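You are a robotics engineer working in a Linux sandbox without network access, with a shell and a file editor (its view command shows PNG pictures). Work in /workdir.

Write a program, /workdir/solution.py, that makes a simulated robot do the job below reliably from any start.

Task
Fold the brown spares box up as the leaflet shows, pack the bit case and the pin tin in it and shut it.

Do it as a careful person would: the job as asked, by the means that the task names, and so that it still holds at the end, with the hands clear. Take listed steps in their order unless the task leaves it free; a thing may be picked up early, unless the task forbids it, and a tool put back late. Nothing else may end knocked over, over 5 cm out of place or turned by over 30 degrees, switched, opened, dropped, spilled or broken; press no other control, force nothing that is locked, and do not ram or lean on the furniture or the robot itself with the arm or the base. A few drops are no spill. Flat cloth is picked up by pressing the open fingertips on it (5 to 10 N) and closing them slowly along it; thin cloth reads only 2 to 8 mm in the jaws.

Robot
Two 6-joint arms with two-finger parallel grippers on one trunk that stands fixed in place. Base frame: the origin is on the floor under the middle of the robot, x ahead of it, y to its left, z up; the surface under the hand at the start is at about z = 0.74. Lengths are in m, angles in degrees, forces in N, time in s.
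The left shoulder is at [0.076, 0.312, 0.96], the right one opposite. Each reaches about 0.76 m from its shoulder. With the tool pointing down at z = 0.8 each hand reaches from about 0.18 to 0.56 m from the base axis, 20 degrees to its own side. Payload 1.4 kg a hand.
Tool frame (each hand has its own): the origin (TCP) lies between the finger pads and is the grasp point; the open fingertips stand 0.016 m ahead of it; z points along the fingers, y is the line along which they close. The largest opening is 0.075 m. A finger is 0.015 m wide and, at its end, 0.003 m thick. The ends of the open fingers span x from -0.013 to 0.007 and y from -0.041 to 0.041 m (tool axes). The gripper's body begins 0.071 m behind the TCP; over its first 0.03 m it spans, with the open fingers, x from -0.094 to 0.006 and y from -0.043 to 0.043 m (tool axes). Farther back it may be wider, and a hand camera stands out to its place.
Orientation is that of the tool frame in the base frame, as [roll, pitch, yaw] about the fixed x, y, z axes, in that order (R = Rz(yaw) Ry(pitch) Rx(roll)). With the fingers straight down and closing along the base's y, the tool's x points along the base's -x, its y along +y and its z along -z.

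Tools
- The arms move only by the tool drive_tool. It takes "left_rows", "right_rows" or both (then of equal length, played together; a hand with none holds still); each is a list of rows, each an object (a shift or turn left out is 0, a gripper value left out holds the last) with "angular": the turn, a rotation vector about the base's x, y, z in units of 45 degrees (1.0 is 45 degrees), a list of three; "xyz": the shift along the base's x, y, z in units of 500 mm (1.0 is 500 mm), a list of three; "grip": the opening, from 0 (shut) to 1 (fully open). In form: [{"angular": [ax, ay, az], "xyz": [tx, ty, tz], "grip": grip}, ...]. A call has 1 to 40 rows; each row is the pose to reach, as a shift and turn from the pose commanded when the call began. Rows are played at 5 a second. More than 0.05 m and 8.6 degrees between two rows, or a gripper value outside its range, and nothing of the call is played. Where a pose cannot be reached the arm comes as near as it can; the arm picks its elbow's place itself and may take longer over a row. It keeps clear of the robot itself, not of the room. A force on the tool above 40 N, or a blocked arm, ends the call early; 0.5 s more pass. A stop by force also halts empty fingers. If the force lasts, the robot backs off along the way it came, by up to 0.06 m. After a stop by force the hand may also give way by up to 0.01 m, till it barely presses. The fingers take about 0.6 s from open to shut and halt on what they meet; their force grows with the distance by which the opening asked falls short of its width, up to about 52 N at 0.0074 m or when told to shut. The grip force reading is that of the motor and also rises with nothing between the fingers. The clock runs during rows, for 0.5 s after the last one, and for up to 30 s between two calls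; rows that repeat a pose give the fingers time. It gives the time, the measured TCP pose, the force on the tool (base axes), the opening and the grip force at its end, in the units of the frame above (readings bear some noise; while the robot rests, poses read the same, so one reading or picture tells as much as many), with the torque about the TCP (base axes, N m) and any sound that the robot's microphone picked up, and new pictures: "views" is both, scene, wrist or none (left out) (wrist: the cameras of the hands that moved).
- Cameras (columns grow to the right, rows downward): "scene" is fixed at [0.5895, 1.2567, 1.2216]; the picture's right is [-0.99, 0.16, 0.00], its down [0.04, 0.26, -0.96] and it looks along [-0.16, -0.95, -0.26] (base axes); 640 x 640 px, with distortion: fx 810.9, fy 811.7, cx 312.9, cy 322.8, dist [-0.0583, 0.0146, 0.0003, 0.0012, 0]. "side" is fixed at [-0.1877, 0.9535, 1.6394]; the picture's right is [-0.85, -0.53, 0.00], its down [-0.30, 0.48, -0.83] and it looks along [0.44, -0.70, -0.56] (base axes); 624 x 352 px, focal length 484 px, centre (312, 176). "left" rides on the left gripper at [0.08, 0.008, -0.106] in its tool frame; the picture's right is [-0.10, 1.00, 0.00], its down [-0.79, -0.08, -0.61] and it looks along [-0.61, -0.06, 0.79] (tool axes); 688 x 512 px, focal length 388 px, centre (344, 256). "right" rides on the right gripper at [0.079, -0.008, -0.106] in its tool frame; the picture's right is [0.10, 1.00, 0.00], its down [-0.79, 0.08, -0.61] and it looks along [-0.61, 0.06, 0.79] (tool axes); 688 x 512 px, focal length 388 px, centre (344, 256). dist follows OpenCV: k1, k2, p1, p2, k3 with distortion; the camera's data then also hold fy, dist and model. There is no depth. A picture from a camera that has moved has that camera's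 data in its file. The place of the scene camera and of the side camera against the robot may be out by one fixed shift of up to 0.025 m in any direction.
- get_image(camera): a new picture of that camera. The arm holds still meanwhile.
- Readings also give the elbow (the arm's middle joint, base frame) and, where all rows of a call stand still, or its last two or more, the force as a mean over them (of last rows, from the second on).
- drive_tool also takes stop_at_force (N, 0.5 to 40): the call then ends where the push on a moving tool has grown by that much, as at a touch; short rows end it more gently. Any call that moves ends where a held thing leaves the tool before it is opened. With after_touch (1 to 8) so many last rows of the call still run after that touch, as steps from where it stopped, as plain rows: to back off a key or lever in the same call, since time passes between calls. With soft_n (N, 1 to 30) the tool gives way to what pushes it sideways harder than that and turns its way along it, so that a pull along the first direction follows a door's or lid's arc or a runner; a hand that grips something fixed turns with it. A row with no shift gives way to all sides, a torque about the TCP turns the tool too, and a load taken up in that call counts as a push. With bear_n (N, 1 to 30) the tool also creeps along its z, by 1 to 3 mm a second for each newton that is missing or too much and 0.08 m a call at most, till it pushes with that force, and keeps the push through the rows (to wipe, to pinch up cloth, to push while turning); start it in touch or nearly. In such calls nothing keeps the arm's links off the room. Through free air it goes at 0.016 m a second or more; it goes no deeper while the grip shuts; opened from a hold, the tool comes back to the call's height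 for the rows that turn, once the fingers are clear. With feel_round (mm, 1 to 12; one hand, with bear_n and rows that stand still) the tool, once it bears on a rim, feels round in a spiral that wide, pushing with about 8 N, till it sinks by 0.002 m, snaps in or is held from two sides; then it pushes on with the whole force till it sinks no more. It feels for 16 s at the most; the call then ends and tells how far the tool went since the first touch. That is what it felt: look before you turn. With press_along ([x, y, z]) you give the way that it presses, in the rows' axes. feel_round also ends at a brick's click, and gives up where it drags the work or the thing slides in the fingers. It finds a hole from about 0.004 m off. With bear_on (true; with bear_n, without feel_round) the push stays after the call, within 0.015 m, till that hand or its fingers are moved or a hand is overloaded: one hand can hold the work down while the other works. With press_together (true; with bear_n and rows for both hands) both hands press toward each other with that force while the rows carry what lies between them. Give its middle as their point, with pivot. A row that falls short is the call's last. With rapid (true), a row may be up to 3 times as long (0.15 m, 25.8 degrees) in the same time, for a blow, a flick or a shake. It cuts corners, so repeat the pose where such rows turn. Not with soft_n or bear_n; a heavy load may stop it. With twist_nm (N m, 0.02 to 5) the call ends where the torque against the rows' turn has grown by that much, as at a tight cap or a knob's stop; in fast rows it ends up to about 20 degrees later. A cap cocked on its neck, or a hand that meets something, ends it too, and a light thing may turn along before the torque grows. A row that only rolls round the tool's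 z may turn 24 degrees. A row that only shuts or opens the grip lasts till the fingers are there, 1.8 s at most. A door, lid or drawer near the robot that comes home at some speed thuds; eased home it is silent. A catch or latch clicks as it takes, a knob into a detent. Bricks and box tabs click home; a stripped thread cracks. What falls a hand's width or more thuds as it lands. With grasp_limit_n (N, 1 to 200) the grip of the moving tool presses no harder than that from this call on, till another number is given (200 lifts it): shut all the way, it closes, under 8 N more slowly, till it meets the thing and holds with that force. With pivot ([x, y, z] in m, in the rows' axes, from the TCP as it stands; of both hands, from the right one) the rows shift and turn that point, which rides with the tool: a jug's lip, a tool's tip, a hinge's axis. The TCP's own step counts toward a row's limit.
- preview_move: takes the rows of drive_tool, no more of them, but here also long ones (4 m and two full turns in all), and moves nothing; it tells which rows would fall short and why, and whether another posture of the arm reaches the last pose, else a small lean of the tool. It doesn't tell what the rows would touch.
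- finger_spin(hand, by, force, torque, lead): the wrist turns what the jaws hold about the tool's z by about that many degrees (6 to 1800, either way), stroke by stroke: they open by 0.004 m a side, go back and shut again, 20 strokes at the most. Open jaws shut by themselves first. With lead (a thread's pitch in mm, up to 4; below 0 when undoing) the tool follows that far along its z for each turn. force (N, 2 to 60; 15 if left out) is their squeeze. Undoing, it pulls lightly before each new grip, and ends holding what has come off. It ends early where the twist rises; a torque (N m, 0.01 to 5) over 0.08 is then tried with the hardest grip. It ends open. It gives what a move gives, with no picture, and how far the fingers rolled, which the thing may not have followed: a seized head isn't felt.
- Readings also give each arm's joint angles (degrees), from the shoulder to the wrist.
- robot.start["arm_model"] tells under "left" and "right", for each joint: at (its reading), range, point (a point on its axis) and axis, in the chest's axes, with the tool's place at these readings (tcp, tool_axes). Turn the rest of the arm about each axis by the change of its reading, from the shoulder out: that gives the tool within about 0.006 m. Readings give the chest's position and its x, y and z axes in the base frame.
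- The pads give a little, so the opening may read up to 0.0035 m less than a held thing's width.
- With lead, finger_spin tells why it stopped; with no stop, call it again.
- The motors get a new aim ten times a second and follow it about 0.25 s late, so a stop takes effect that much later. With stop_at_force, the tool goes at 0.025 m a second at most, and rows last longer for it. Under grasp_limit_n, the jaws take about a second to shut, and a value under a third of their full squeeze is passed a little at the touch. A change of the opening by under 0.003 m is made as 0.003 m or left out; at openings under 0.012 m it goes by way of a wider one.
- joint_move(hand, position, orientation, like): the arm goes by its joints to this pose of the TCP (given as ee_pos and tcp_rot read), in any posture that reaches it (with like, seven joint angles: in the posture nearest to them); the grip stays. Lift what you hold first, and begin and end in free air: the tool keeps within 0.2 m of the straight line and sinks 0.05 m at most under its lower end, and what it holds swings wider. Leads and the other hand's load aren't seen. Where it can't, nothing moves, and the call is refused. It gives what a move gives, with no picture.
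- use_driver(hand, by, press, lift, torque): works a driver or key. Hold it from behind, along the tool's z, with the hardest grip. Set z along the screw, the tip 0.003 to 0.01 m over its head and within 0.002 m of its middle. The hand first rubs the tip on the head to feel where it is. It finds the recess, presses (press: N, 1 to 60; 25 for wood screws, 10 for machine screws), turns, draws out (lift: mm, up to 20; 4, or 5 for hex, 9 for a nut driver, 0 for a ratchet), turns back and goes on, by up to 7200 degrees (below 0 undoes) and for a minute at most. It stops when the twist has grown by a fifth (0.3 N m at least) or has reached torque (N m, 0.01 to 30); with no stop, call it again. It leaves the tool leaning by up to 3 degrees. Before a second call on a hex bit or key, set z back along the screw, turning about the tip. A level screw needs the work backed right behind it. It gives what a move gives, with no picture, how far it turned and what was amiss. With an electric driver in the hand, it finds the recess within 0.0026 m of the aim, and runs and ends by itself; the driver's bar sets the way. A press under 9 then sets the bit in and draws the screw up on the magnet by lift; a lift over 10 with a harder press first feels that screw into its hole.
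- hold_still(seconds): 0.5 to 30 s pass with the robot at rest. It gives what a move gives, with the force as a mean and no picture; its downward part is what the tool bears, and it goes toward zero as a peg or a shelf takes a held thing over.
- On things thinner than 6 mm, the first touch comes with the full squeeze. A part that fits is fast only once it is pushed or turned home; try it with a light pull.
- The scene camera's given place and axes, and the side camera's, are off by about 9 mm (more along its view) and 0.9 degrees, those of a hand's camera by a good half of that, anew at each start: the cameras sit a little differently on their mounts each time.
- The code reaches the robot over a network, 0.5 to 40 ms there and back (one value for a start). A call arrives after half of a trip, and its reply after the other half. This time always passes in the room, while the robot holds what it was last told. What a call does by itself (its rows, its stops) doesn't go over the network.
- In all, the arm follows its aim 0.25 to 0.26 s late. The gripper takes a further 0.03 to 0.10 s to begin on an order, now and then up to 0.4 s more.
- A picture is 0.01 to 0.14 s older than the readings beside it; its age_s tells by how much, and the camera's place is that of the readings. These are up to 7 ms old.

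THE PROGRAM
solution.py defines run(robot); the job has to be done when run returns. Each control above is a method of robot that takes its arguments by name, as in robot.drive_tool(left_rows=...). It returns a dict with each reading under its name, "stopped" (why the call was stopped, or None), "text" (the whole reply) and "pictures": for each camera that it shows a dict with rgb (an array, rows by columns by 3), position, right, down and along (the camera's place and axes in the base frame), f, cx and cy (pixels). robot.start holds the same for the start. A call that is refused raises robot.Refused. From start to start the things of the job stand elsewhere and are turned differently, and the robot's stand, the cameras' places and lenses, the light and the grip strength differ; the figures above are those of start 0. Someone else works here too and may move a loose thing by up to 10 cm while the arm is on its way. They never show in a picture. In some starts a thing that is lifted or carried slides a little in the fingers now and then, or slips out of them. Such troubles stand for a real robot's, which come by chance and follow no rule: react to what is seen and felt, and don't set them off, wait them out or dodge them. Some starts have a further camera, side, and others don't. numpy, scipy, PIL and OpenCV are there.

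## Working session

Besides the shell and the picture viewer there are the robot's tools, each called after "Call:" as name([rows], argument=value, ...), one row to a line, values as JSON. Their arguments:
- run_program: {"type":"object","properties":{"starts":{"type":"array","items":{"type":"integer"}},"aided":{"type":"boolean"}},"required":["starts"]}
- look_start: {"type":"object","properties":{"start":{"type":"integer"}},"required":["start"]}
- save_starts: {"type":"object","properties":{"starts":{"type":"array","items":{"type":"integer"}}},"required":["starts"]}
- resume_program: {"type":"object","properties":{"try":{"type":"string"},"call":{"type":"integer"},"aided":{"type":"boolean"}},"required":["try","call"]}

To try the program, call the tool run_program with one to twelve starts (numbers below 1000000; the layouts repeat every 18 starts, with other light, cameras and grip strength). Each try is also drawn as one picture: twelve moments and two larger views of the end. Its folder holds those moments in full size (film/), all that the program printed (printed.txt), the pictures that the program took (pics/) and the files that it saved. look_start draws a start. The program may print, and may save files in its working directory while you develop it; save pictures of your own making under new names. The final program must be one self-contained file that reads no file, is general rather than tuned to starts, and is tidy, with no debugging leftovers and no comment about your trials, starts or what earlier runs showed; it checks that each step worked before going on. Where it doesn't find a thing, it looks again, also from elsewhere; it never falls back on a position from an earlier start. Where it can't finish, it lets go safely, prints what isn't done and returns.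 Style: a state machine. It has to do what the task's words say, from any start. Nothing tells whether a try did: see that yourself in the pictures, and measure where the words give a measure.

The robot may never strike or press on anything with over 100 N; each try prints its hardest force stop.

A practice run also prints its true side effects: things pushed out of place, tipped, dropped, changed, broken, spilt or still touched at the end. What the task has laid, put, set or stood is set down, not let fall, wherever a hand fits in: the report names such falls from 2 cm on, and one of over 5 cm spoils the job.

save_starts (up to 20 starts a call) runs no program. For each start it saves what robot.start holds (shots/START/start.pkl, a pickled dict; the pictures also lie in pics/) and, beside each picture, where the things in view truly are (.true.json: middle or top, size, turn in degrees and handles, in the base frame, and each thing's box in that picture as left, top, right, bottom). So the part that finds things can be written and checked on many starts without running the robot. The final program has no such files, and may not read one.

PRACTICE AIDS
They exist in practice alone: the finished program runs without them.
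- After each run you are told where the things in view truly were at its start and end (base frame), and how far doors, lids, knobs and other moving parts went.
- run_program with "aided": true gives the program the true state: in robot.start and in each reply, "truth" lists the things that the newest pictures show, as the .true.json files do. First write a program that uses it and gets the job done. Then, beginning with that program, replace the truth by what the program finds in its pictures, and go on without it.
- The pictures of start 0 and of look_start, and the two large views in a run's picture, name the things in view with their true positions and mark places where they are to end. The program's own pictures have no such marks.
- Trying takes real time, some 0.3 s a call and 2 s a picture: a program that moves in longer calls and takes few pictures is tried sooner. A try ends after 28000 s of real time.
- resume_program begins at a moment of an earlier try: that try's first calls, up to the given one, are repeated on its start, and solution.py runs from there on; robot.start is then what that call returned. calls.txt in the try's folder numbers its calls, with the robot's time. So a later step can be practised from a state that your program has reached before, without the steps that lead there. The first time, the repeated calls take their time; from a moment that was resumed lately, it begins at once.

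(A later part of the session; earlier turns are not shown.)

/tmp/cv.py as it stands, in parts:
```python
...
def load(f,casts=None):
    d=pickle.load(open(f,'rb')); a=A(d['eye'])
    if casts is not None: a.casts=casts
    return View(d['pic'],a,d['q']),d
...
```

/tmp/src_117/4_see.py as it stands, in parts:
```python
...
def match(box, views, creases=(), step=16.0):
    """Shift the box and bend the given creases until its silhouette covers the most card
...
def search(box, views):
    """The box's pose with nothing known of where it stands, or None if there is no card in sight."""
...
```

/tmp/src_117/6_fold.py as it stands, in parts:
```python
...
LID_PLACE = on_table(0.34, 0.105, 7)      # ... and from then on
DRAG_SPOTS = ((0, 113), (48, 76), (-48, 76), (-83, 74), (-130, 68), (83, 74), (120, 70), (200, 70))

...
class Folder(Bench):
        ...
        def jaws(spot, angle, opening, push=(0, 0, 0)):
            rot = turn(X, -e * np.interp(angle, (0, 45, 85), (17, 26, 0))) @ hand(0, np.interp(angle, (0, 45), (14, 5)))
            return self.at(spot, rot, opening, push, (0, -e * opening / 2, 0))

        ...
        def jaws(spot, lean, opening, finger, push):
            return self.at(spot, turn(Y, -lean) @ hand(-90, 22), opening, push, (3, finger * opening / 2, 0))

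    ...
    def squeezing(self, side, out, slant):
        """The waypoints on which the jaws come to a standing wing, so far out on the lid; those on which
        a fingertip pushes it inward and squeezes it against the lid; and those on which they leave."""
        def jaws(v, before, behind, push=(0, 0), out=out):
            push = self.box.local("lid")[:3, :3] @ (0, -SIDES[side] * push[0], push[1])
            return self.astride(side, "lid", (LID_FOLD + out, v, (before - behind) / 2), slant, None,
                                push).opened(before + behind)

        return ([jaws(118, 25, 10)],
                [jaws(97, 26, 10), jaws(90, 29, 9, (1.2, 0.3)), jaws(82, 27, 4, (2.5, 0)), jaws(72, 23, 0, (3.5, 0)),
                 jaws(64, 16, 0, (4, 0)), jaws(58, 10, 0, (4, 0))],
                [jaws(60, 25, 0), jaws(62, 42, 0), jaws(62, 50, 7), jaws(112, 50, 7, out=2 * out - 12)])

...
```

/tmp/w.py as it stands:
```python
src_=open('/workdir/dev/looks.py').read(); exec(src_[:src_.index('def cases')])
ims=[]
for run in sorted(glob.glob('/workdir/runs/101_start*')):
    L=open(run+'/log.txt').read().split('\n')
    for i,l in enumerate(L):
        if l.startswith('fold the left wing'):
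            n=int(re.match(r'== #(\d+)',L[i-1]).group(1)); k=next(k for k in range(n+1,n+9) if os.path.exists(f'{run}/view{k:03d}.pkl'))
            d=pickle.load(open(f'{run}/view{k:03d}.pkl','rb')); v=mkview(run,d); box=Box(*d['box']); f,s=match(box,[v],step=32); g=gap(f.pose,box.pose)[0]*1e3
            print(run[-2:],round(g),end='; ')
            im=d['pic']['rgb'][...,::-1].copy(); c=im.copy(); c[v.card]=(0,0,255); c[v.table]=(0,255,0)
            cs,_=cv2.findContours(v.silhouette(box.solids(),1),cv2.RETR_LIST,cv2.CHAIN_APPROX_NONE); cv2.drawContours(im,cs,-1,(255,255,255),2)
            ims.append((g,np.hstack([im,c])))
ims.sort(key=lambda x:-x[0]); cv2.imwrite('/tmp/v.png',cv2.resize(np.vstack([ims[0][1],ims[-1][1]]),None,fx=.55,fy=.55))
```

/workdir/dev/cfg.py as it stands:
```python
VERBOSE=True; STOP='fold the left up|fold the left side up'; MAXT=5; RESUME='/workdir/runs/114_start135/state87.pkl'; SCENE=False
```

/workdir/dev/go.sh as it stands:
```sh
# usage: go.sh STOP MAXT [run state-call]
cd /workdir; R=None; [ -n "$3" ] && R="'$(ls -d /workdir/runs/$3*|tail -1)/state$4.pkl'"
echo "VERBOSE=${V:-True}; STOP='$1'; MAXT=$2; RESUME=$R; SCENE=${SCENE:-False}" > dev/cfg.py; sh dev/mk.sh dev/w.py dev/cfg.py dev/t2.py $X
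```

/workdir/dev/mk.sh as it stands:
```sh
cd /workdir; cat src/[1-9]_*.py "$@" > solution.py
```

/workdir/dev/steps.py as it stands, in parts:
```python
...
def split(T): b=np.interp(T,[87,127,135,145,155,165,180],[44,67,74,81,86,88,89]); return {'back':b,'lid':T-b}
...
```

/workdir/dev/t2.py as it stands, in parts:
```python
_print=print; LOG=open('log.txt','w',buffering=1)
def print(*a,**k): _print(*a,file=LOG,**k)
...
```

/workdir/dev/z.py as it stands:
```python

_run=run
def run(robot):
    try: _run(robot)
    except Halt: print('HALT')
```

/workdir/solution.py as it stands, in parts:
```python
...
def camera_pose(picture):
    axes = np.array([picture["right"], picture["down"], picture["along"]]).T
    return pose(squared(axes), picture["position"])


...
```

View /workdir/runs/117_start142/film.png

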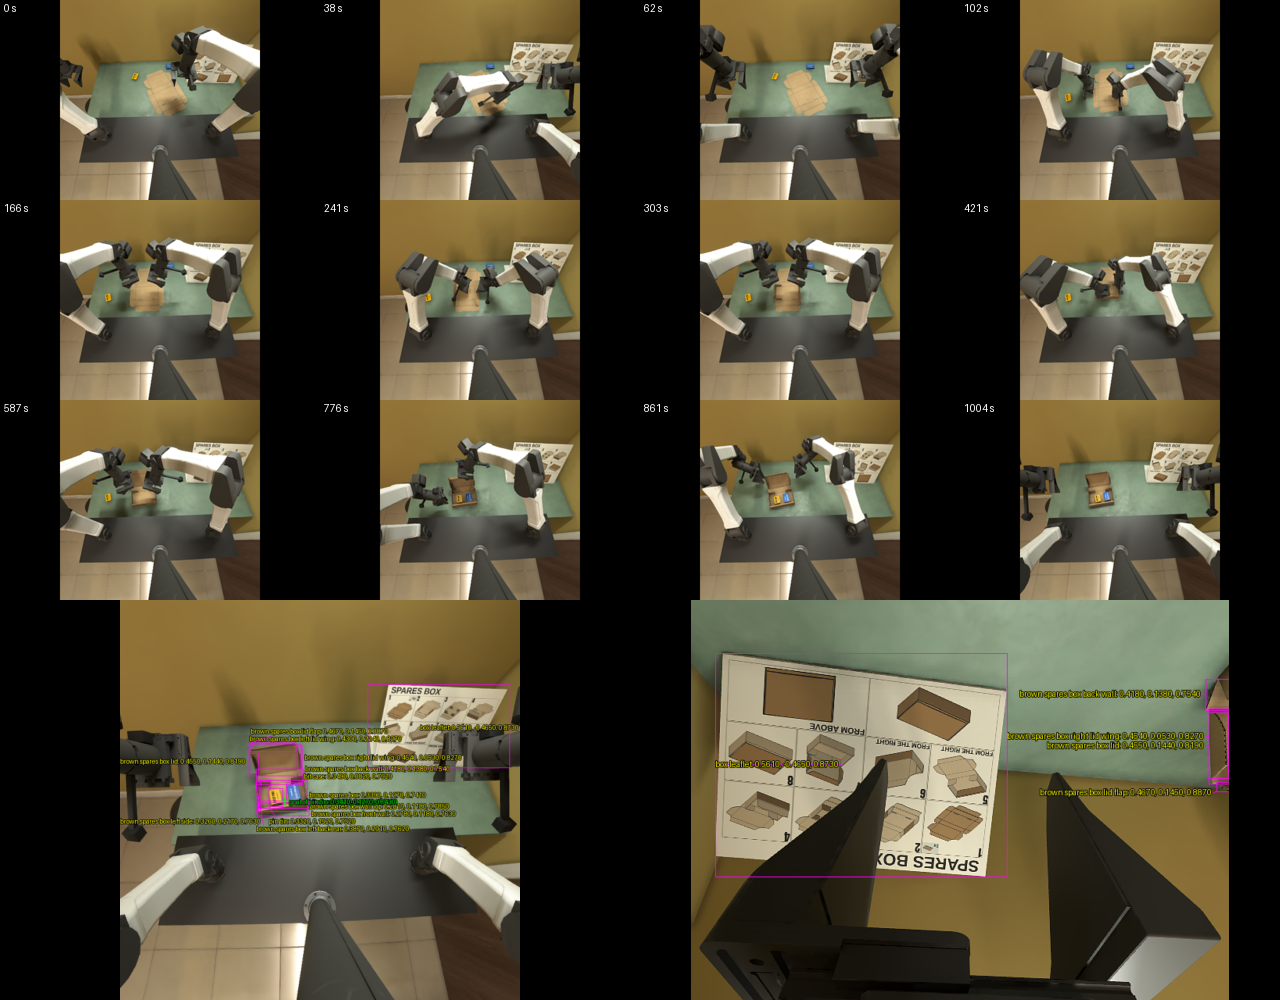

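View /workdir/runs/117_start143/film.png

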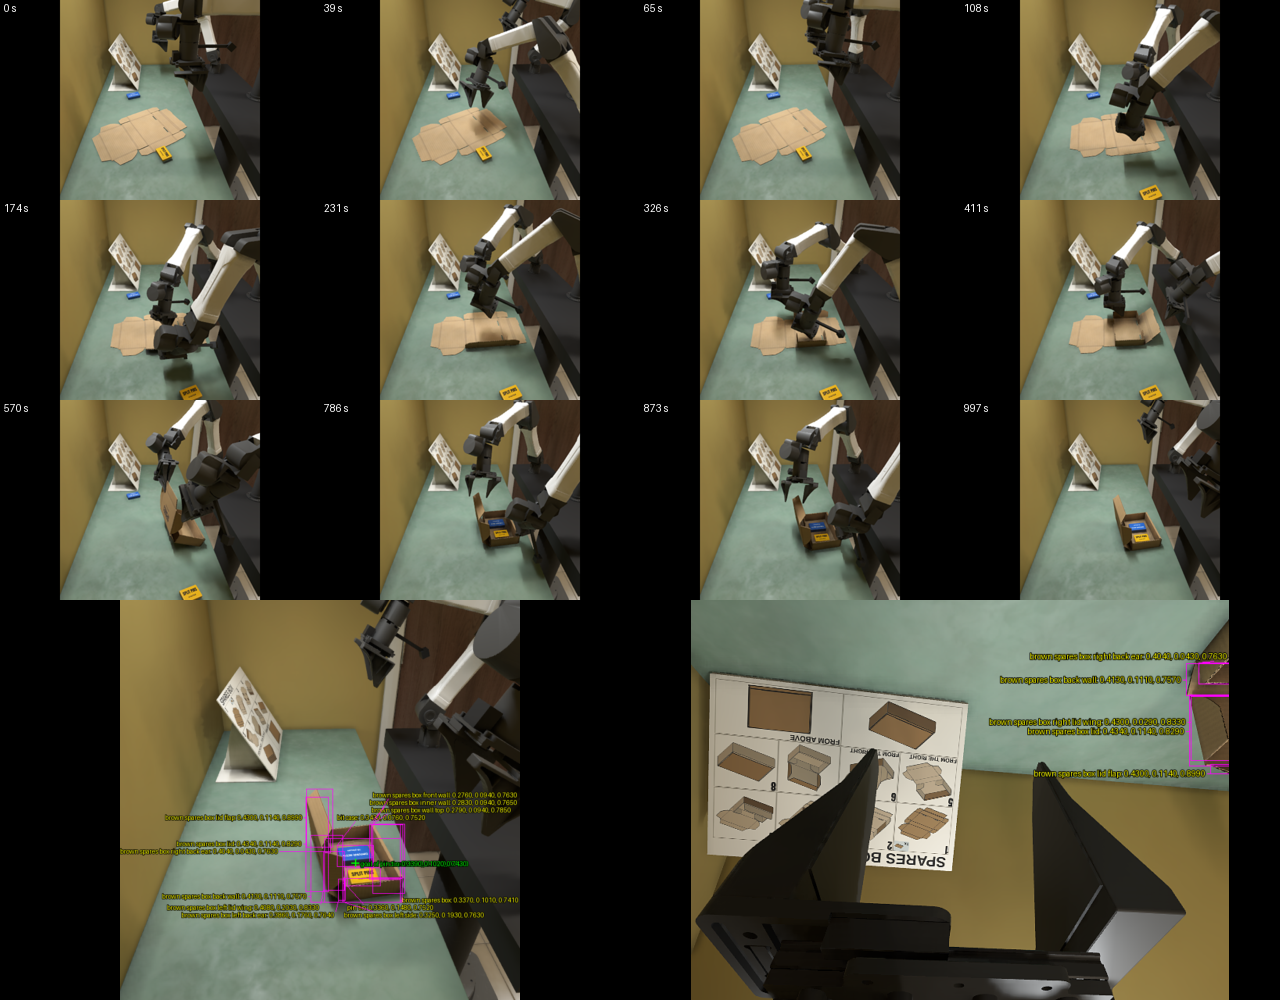

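```bash
cd /workdir; cat dev/mont.py; cat dev/w.py; ls runs/117_start142/pics/*.png | awk -F/ '{print $4}' | tr '\n' ' ' | cut -c600-1900; echo; awk '/fold the back up/,/fold the flap in/' runs/114_start135/log.txt | grep -v refine | cut -c1-170
```

```text
import sys,glob,cv2,numpy as np
# usage: mont.py run pattern first last cols scale [x0 y0 x1 y1]
run=sorted(glob.glob(f'/workdir/runs/{sys.argv[1]}*'))[-1] if sys.argv[1]!='-' else sorted(glob.glob('/workdir/runs/*'))[-1]
fs=sorted(glob.glob(f'{run}/{sys.argv[2]}'))
fs=eval(f'fs[{sys.argv[3]}]') if ':' in sys.argv[3] else [fs[int(i)] for i in sys.argv[3].split(',')]
cols=int(sys.argv[4]); sc=float(sys.argv[5]); ims=[]
for f in fs:
    im=cv2.imread(f)
    if len(sys.argv)>6: x0,y0,x1,y1=map(int,sys.argv[6:10]); im=im[y0:y1,x0:x1]
    im=cv2.resize(im,None,fx=sc,fy=sc,interpolation=cv2.INTER_CUBIC if sc>1 else cv2.INTER_AREA)
    cv2.putText(im,f.split('/')[-1][:-4],(3,14),0,0.5,(0,0,255),1); ims.append(im)
h=max(i.shape[0] for i in ims); w=max(i.shape[1] for i in ims); W=np.zeros((h*((len(ims)+cols-1)//cols),w*cols,3),'u1')
for i,im in enumerate(ims): W[i//cols*h:i//cols*h+im.shape[0],i%cols*w:i%cols*w+im.shape[1]]=im
cv2.imwrite('/tmp/v.png',W)

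# ======== dev wrapper
import pickle, os, time
np.set_printoptions(linewidth=200,suppress=True,precision=1)
class Spy:
    NAMES={'front':'front wall','top':'wall top','inner':'inner wall','back':'back wall','flap':'lid flap','left wing':'left lid wing','right wing':'right lid wing'}
    def __init__(s,robot): s.r=robot; s.n=0; s.truth={}; s.start=robot.start; s.Refused=robot.Refused; s.t=0; s.off=None; s.seen={}; s.tr(robot.start)
    def tr(s,o):
        s.t=o.get('t',s.t)
        for t in o.get('truth') or []: s.truth[t['name'].replace('brown spares box','B')]=t
    def __getattr__(s,k):
        f=getattr(s.r,k)
        def g(**a):
            o=f(**a); s.n+=1; s.tr(o); s.last=o
            if k=='drive_tool':
                extra=[l for l in o['text'].split('\n') if not l.startswith(('t:','left_','right_','chest','head p','left joints allow','right joints allow','stops so far','stopped in'))]
                if extra or o['stopped']: print(f'  #{s.n} >>',o['stopped'],extra)
            return o
        return g
    def ang(s,n): return s.truth.get('B '+s.NAMES.get(n,n),{}).get('now',0)
    def pose(s,n='B'):
        b=s.truth[n]; T=on_table(*b['centre'][:2],b['yaw']+90*(n=='B'))
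        return T if s.off is None else s.off@T
    def changes(s):
        o=' '.join(''.join(w[0] for w in k[2:].split())+'=%.0f'%t['now'] for k,t in sorted(s.truth.items()) if 'now' in t and abs(t['now']-s.seen.get(k,0))>=1.5)
        s.seen.update({k:t['now'] for k,t in s.truth.items() if 'now' in t and abs(t['now']-s.seen.get(k,0))>=1.5}); return o
    def boxerr(s,B):
        if 'B' not in s.truth: return ''
        d=inv(B)@s.pose(); return 'box[%.0f %.0f %.0f]'%(*(d[:2,3]*1000),yaw_of(d))+(' t%s'%s.truth['B']['tilt'] if s.truth['B']['tilt'] else '')
def short(n): return ''.join(w[0] for w in n.split()) if ' ' in n else n
def spy_on(job,spy):
    rig=job.rig; play0=Rig.play; keep=[]
    def play(paths,*a,**k):
        try: return play0(rig,paths,*a,**k)
        finally:
            if job.box is not None and job.calibrated:
                o=[]
                for h in paths:
                    A=rig[h]; T=inv(job.box.pose)@A.tool
                    if T[2,3]<.17 and (VERBOSE or A.way.push.any()): o.append(f"{h[0]} {apply(T,A.way.point)*1000} F{np.round(job.box.pose[:3,:3].T@spy.last[h+'_force']).astype(int)} w{A.opening:.1f}/{spy.last[h+'_gripper_force']:.0f}")
                c=spy.changes()
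                if o or c: print(f'  #{spy.n}',*o,c,spy.boxerr(job.box.pose))
    job.play=rig.play=play
    def view(side):
        v=Rig.view(rig,side); p=spy.last['pictures'][side]
        pickle.dump(dict(pic={k:p[k] for k in('rgb','f','cx','cy')},eye=v.eye,q=v.q,side=side,truth=spy.truth,off=spy.off,box=job.box and (job.box.pose,job.box.angles)),open(f'view{spy.n:03d}.pkl','wb')); return v
    rig.view=view
    def look(expected=None,*a,**k):
        spy.looks=spy.__dict__.get("looks",0)+1
        r=type(job).look(job,expected,*a,**k); b=job.box
        print(f'  #{spy.n} t={spy.t:.0f} saw {b.pose[:2,3]*1000} {yaw_of(b.pose):.1f}',spy.boxerr(b.pose),' '.join(f'{short(n)}={b[n]:.0f}/{spy.ang(n):.0f}' for n in expected or ()),spy.changes()); return r
    job.look=look
def save(job,spy):
    d={k:v for k,v in job.__dict__.items() if k not in('rig','play','look','box','states','attempt')}
    arms={h:{**a.__dict__,'way':a.way.__dict__} for h,a in job.rig.arms.items()}
    pickle.dump(dict(d=d,arms=arms,box=job.box and job.box.__dict__,clicks=job.rig.clicks,spy={k:getattr(spy,k) for k in('n','truth','off','seen')}),open(f'state{spy.n}.pkl','wb'))
def load(job,spy,f):
    S=pickle.load(open(f,'rb')); job.__dict__.update(S['d']); job.rig.clicks=S.get('clicks',0); job.box=Box(**S['box']); spy.__dict__.update(S['spy'])
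    for h,a in S['arms'].items(): a['mount_error']=a['mount_error'] if a['mount_error'].ndim==2 else twist(a['mount_error']); job.rig[h].__dict__.update(a); job.rig[h].way=Way(**a['way']); job.rig[h].adrift=False
t.png 121_left.png 131_left.png 132_right.png 135_right.png 143_left.png 144_right.png 147_right.png 156_left.png 157_right.png 160_left.png 179_left.png 180_right.png 182_right.png 200_left.png 201_right.png 204_right.png 220_left.png 221_right.png 224_right.png 230_left.png 250_left.png 251_right.png 254_left.png 262_left.png 263_right.png 265_right.png 279_left.png 280_right.png 282_right.png 298_left.png 299_right.png 301_left.png 318_left.png 319_right.png 321_right.png 337_left.png 338_right.png 340_right.png 355_left.png 356_right.png 359_right.png 367_right.png 370_left.png 371_right.png 374_right.png 381_right.png 385_right.png 387_left.png 388_right.png 391_left.png 399_left.png 403_left.png 405_left.png 406_right.png 408_left.png 421_left.png 422_right.png 424_left.png 432_left.png 433_right.png 435_left.png 448_left.png 449_right.png 452_left.png 459_left.png 460_right.png 462_left.png 471_left.png 472_right.png 474_left.png 486_left.png 487_right.png 490_left.png 498_left.png 499_right.png 501_left.png 509_left.png 510_right.png 512_left.png 525_left.png 526_right.png 529_left.png 536_left.png 537_right.png 539_left.png 547_left.png 548_right.png 

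fold the back up
  #318 r [-64.3 -50.7  21.8] F[1 1 0] w9.3/16  box[-4 -4 -0]
  #322 l [165.  106.7  16.3] F[ 1  1 -1] w74.9/0 r [-61.5 -53.6  19.3] F[-1  0 10] w9.3/16 bw=6 llw=3 l=2 box[-1 -4 -1] t1
  #323 l [ 50.8 107.8 101.3] F[3 1 0] w74.9/0 llw=9 l=10 box[-3 -4 0] t1
  #324 bw=44 llw=2 box[-3 -4 0]
  #327 l=1 box[-2 -4 0]
  #329 t=628 saw [338.4 101.1] 7.0 box[0 -1 1] back=44/43 lid=0/1 
== #329 t=628 real=857 bc [ 405.5 -237.2] err[-0.4  0.9] 0 pt [351.3 398.7] err[-2.2 -8. ] 1
crease the lid
  #333 iw=99 box[-2 -0 -0]
  #334 r [-58.7 -47.1  23.4] F[-1 -1  2] w9.0/32  box[1 1 -0]
  #335 r [-65.8 -50.8  21.7] F[ 0 -1  2] w9.0/32  box[-5 0 1] t23
  #338 bw=41 llw=-1 l=10 box[-4 0 0] t23
  #339 l [111.1 106.4 114.4] F[-1 -1  6] w2.2/50 r [-60.9 -51.7  20.4] F[ 2  1 10] w9.0/32 bw=55 l=18 box[1 -1 0]
  #340 l [ 70.6 106.3 104.1] F[ 0 -2  2] w2.2/50 l=74 box[1 -1 0]
  #341 l=41 box[1 -1 0]
  #342 bw=37 box[1 -1 0]
  #343 wt=80 box[1 -1 0]
  #344 l=38 box[1 -1 0]
  #347 t=661 saw [339.7 104.6] 6.9 box[1 -0 1] lid=34/38 
== #347 t=661 real=918 bc [ 405.5 -237.2] err[-0.4  0.9] 0 pt [351.  397.8] err[-1.7 -7.2] 1
fold the left wing in
  #351 l=36 box[-3 -1 1]
  #352 bw=43 l=34 box[-8 -2 -0] t23
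  #356 llw=132 lf=-4 box[-13 -2 -0] t23
  #357 llw=74 lf=-0 box[-13 -2 -0] t23
  #359 >> stopped in row 13 (left hand): the held thing left the tool; the commanded pose is now the measured one []
  #360 >> stopped in row 4 (left hand): the held thing left the tool; the commanded pose is now the measured one []
  #361 l [111.9  55.3 106.1] F[-1  3  1] w9.9/1 r [110.3  58.9 104.1] F[-1 -3 -1] w2.6/50 llw=167 l=33 box[-11 -2 -0] t24
  #361 l [111.9  55.3 106.1] F[-1  3  1] w9.9/1 r [110.3  58.9 104.1] F[-1 -3 -1] w2.6/50  box[-11 -2 -0] t24
  #361 l [111.9  55.3 106.1] F[-1  3  1] w9.9/1 r [110.3  58.9 104.1] F[-1 -3 -1] w2.6/50  box[-11 -2 -0] t24
  #362 llw=97 box[-7 1 -0] t26
  #363 bw=40 l=34 box[-6 2 1]
  #369 t=713 saw [338.3 107.1] 7.1 box[2 -1 0] lw=102/97 
== #369 t=713 real=1032 bc [ 405.5 -237.2] err[-0.4  0.9] 0 pt [349.7 400. ] err[-1.1 -9.7] 1
fold the right wing in
  #374 bw=43 l=33 box[-5 0 0] t25
  #378 lf=-5 rlw=132 box[-19 -2 2] t25
  #379 lf=0 rlw=74 box[-16 -0 0] t25
  #381 r [108.7 -58.5 102.3] F[ 0 -5  0] w10.2/2 l [108.8 -56.4 100.6] F[0 4 1] w2.2/50 rlw=165 box[-13 3 0] t24
  #382 rlw=93 box[-11 2 0] t25
  #387 t=763 saw [339.6 108.3] 6.9 box[2 -1 -0] rw=103/93 
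== #387 t=763 real=1169 bc [ 405.5 -237.2] err[-0.4  0.9] 0 pt [347.6 399. ] err[ 1.2 -9.3] 1
fold the flap in
```

```bash
cd /workdir; python3 - <<'E'
import cv2,numpy as np,glob
def m(run,ids,out):
    ims=[]
    for i in ids:
        f=glob.glob(f'runs/{run}/pics/{i:03d}_*.png')[0]; im=cv2.imread(f)[0:400,120:570].copy()
        cv2.putText(im,f.split('/')[-1][:-4],(3,14),0,0.5,(0,0,255),1); ims.append(im)
    W=np.vstack([np.hstack(ims[i:i+4]) for i in range(0,len(ims),4)]); cv2.imwrite(out,W)
m('117_start142',[279,280,298,299,318,319,337,338,405,406,421,422],'/tmp/v.png')
E
ls runs/117_start143/pics/*.png | awk -F/ '{print $4}' | tr '\n' ' ' | cut -c800-1900
```

```text
ight.png 203_right.png 220_left.png 221_right.png 223_right.png 229_left.png 249_left.png 250_right.png 253_left.png 261_left.png 262_right.png 264_right.png 278_left.png 279_right.png 282_right.png 298_left.png 299_right.png 301_left.png 317_left.png 318_right.png 320_right.png 338_left.png 339_right.png 341_right.png 356_left.png 357_right.png 360_right.png 367_right.png 371_right.png 373_left.png 374_right.png 377_left.png 385_left.png 389_left.png 391_left.png 392_right.png 394_left.png 407_left.png 408_right.png 410_left.png 415_left.png 416_right.png 418_left.png 431_left.png 432_right.png 435_left.png 442_left.png 443_right.png 445_left.png 451_left.png 452_right.png 455_left.png 462_left.png 463_right.png 465_left.png 478_left.png 479_right.png 481_right.png 496_left.png 497_right.png 499_left.png 508_left.png 509_right.png 519_left.png 520_right.png 523_right.png 530_left.png 531_right.png 533_left.png 546_left.png 547_right.png 
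```

View /tmp/v.png

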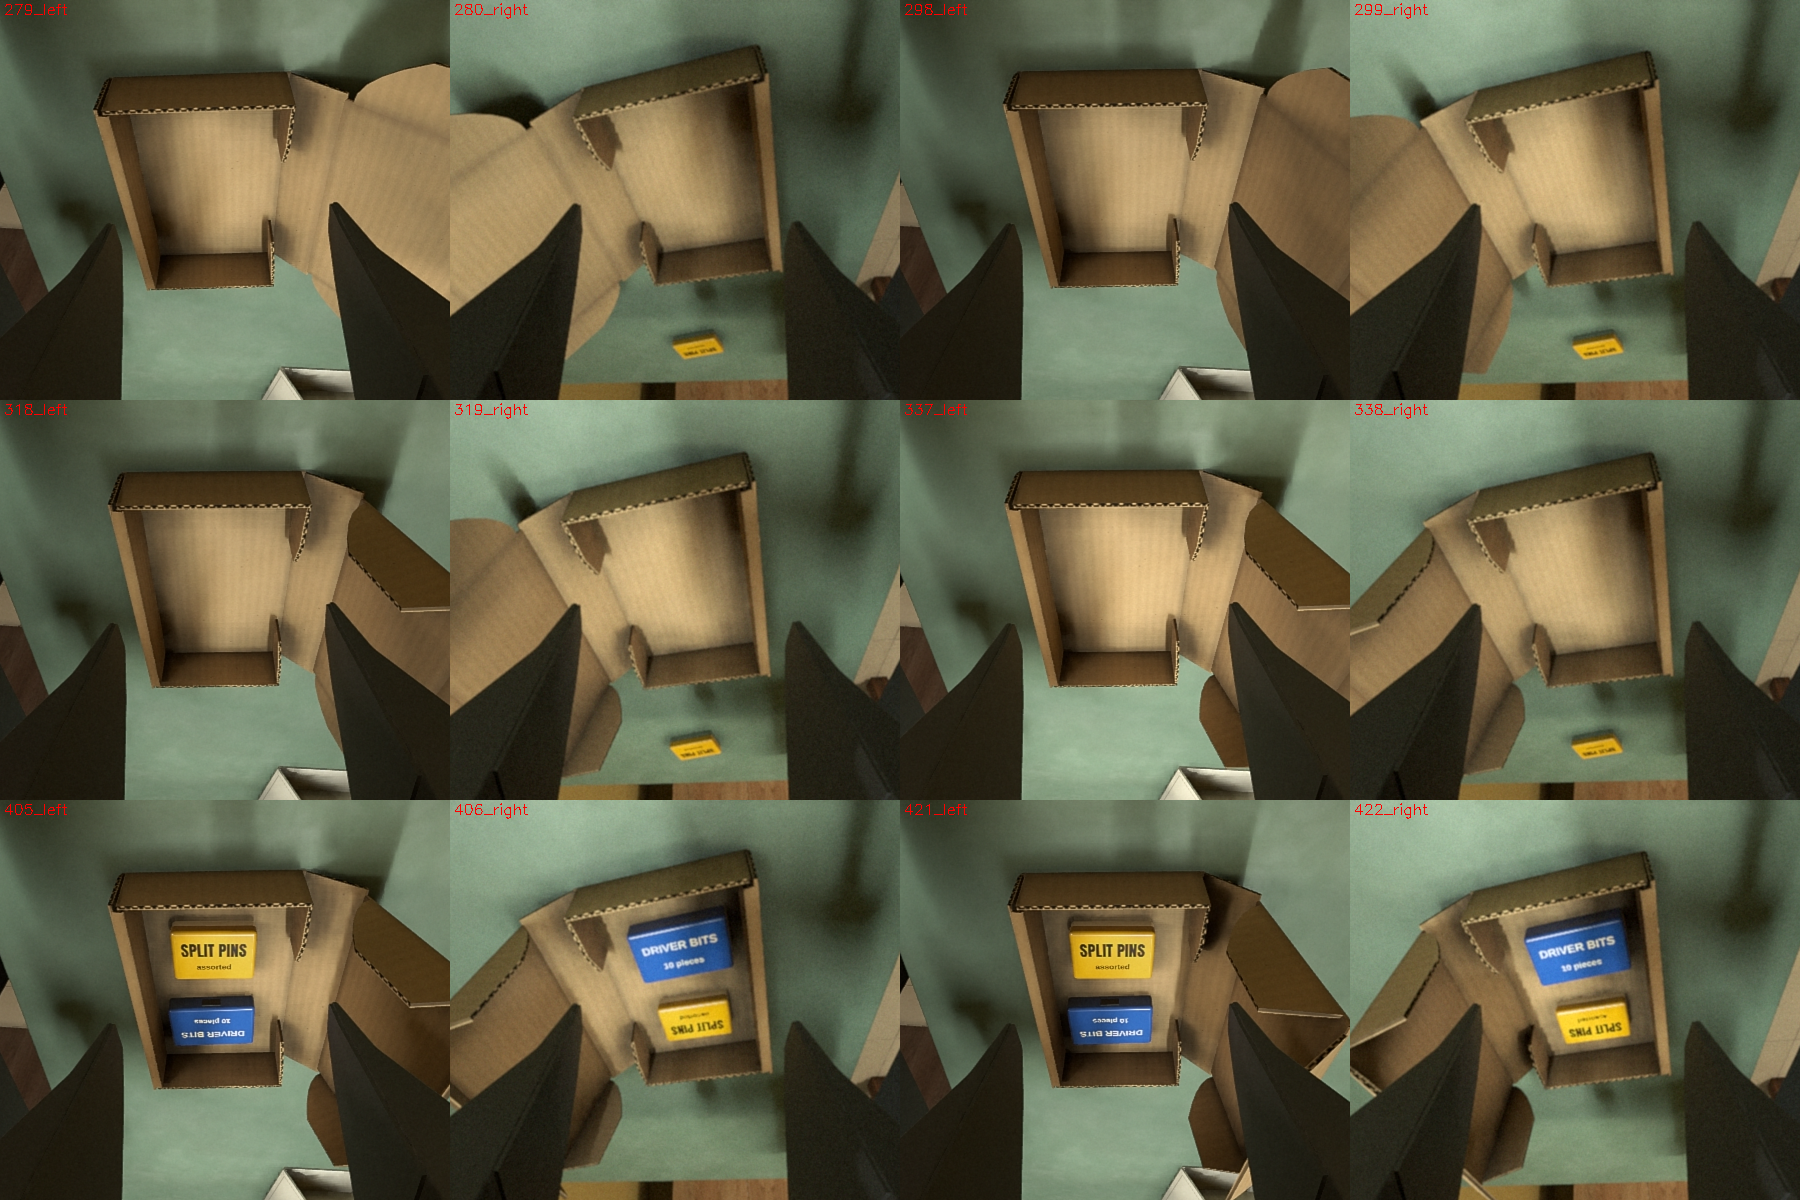

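```bash
cd /workdir; cat > /tmp/wings.py <<'E'
import sys,glob,re
for r in sorted(sum((glob.glob(f'/workdir/runs/{n}_*') for n in sys.argv[1:]),[])):
    try: L=open(r+'/log.txt').read().split('\n')
    except: continue
    o=[]
    for i,l in enumerate(L):
        m=re.match(r'fold the (left|right) wing in',l)
        if m:
            k=m[1][0]; seg=[]
            for x in L[i+1:]:
                if x.startswith('=='): break
                seg.append(x)
            angs=[re.search(k+r'lw=(-?\d+)',x) for x in seg]; angs=[a[1] for a in angs if a]
            sq=[re.search(r'#\d+ '+k+r' \[ *(\S+) +(\S+) +(\S+) *\] F\[(.*?)\] w([\d.]+)/(\d+) [lr] \[ *(\S+) +(\S+) +(\S+) *\]',x) for x in seg]; sq=[s for s in sq if s]
            saw=[re.search(k+r'w=(\d+/-?\d+)',x) for x in seg if 'saw' in x]
            o.append(f"{k} {','.join(angs):18s} "+(f"v{abs(float(sq[-1][2])):.0f} w{sq[-1][5]}/{sq[-1][6]} " if sq else '')+(saw[-1][1] if saw and saw[-1] else '?')+(' lost' if any('held thing left' in x for x in seg) else ''))
    print(r.split('/')[-1],' | '.join(f'{x:50s}' for x in o),'STUCK' if any('stuck' in l for l in L) else '')
E
python3 /tmp/wings.py 105 107 112 114; V=True sh dev/go.sh '' 12
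```

```text
105_start100 l 132,74,167,94      v54 w10.4/2 98/94             | r 126,124,63         0/62                          | r 69                 88/69                         STUCK
105_start101  
105_start102 l 133,75,170,96      v58 w8.5/1 95/96              | r 132,74,164,93      v62 w9.5/2 94/93              
105_start103 l 132,75,169,96      v57 w9.0/1 96/96              | r 131,74,161,91      v60 w10.4/2 99/91             
105_start104 l 132,74,168,95      v60 w8.6/2 96/95              | r 132,74,166,94      v59 w9.3/2 93/94              
105_start105 l 132,74,166,93      v59 w9.7/2 98/93              | r 132,74,163,92      v61 w10.0/2 99/92             
105_start106 l 132,74,167,94      v56 w10.4/2 99/94             | r 132,74,168,94      v55 w9.7/2 91/94              
105_start107 l 132,74,167,94      v55 w9.9/2 101/94             | r 130,73,166,94      v57 w10.2/1 95/94             
105_start108 l 132,74,168,94      v54 w10.6/1 99/94             | r 132,74,166,94      v59 w9.2/2 91/94              
105_start109 l 132,74,168,94      v56 w9.9/1 101/94             | r 132,75,168,94      v55 w10.2/1 97/94             
105_start110 l 132,74,167,94      v57 w10.2/2 97/94             | r 131,74,164,92      v60 w9.7/2 96/92              
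105_start111 l 132,74,168,95      v55 w9.8/2 98/95              | r 132,74,167,94      v57 w10.1/1 91/94             
107_start100 l 133,75,168,95      v58 w8.7/2 99/95              | r 128,65,167,94      v60 w9.3/2 94/94              
107_start101 l 132,74,169,95      v53 w9.9/1 105/95             | r 132,74,166,94      v60 w8.6/3 97/94              
107_start102 l 132,74,168,96      v56 w9.5/1 100/96             | r 132,74,166,94      v61 w9.5/1 99/94              
107_start107 l 132,74,170,96      v56 w9.0/1 101/96             | r 129,66,162,91      v63 w9.9/2 93/91              
107_start112 l 132,74,166,94      v60 w10.4/2 101/94            | r 132,74,167,94      v60 w9.4/2 97/94              
107_start113 l 132,74,168,94      v56 w9.6/2 102/94             | r 130,73,166,93      v59 w10.1/2 91/93             
107_start114 l 132,74,169,96      v56 w9.4/1 98/96              | r 132,74,167,94      v56 w9.5/2 91/94              
107_start115 l 131,74,169,94      v55 w8.9/2 102/94             | r 132,74,167,94      v59 w9.7/1 90/94              
107_start116 l 132,74,166,94      v57 w10.4/1 99/94             | r 132,74,169,95      v55 w9.3/2 92/95              
107_start117 l 1,132,74,162,92    v62 w9.7/3 100/92             | r 132,74,166,94      v59 w10.2/1 95/94             
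107_start118 l 132,74,168,94      v59 w8.8/2 99/94              | r 128,66,161,90      v65 w9.9/2 102/90             
107_start79 l 132,74,170,96      v56 w8.6/2 102/96             | r 133,75,166,93      v58 w10.4/1 90/93             
112_start119  
112_start121 l 132,74,165,93      v61 w9.2/2 100/93             | r 132,74,165,93      v59 w9.2/2 103/93             
112_start122 l 132,74,168,95      v54 w10.5/1 98/95             | r 132,74,164,93      v62 w9.3/3 97/93              
112_start123 l 132,74,166,93      v59 w9.9/2 99/93              | r 132,74,163,92      v60 w10.1/2 90/92             
112_start124 l 133,75,164,92      v59 w10.2/2 102/92            | r 132,74,168,96      v52 w10.2/1 97/96             
112_start125 l 132,74,166,93      v58 w10.2/2 102/93            | r 129,66,166,92      v56 w9.7/1 91/92              
112_start126 l 132,74,165,93      v60 w9.9/2 91/93              | r 132,74,155,88      v65 w10.4/3 93/88             
112_start127 l 132,74,168,95      v58 w9.6/2 98/95              | r 132,74,168,94      v54 w9.6/2 100/94             
112_start128 l 131,74,170,96      v59 w8.7/2 91/96              | r 132,74,168,95      v56 w9.6/1 98/95              
112_start129 l 132,74,165,93      v60 w10.1/2 99/93             | r 132,74,160,90      v63 w10.1/2 90/90             
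112_start133 l 132,74,170,96      v57 w8.7/1 98/96              | r 131,74,164,92      v60 w10.3/2 90/92             
114_start130 l 133,75,169,96      v57 w8.6/2 101/96             | r 132,74,168,95      v56 w9.9/1 102/95             
114_start131 l 132,74,167,94      v57 w10.1/1 98/94             | r 130,73,162,91      v61 w10.1/2 90/91             
114_start132 l 132,74,167,94      v60 w9.9/2 98/94              | r 133,75,164,92      v65 w9.0/3 91/92              
114_start134 l 132,74,166,93      v60 w9.2/2 93/93              | r 132,74,166,94      v56 w9.5/1 100/94             
114_start135 l 132,74,167,97      v55 w9.9/1 102/97 lost        | r 132,74,165,93      v58 w10.2/2 103/93            
114_start136 l 133,75,170,96      v56 w8.8/1 99/96              | r 128,66,159,89      v63 w9.7/3 91/89              
114_start137 l 132,74,164,92      v59 w9.9/2 98/92              | r 132,74,166,93      v57 w9.9/2 101/93             
114_start138 l 132,74,167,94      v56 w10.4/2 97/94             | r 134,75,168,95      v57 w9.9/1 93/95              
114_start139 l 132,74,168,95      v58 w9.6/1 98/95              | r 132,74,157,88      v65 w10.4/2 89/88             
114_start151 l 132,74,168,94      v57 w9.8/1 94/94              | r 131,74,167,94      v57 w9.1/2 90/94              
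114_start156 l 132,74,168,95      v59 w9.3/2 96/95              | r 131,74,160,90      v62 w10.1/2 90/90             
114_start169 l 131,74,166,94      v58 w10.2/2 97/94             | r 133,75,167,94      v55 w10.5/1 90/94             
```

```bash
cd /workdir; python3 - <<'E'
import json
pos=[json.load(open(f'runs/117_start{n}/pics/000_scene.json'))['position'] for n in (142,143)]
print(pos)
open('dev/sw.py','w').write(f'''
_run=run
def run(robot):
    global FLAT
    if not RESUME and any(np.abs(np.array(robot.start["pictures"]["scene"]["position"])-p).max()<2e-4 for p in {pos}): FLAT=10
    _print('FLAT',FLAT)
    _run(robot)
''')
p='src/6_fold.py'; s=open(p).read()
s=s.replace("jaws(58, 10, 0, (4, 0))],","jaws(57, FLAT, 0, (4, 0))] if FLAT<10 else [jaws(97, 26, 10), jaws(90, 29, 9, (1.2, 0.3)), jaws(82, 27, 4, (2.5, 0)), jaws(72, 23, 0, (3.5, 0)), jaws(64, 16, 0, (4, 0)), jaws(58, 10, 0, (4, 0))],")
s=s.replace("DRAG_SPOTS =","FLAT = 7\nDRAG_SPOTS =",1)
open(p,'w').write(s)
E
X=dev/sw.py V=True sh dev/go.sh '' 5; python3 -c "import ast;ast.parse(open('/workdir/solution.py').read())"; tail -8 solution.py
```

```text
[[0.0275, -0.0025, 1.4476], [0.4557, 0.6931, 1.2977]]
    _print('calls',spy.n,'real',round(time.time()-t0),'troubles',spy.__dict__.get('troubles'),open('log.txt').read().split('\n')[-2][:200])

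_run=run
def run(robot):
    global FLAT
    if not RESUME and any(np.abs(np.array(robot.start["pictures"]["scene"]["position"])-p).max()<2e-4 for p in [[0.0275, -0.0025, 1.4476], [0.4557, 0.6931, 1.2977]]): FLAT=10
    _print('FLAT',FLAT)
    _run(robot)
```

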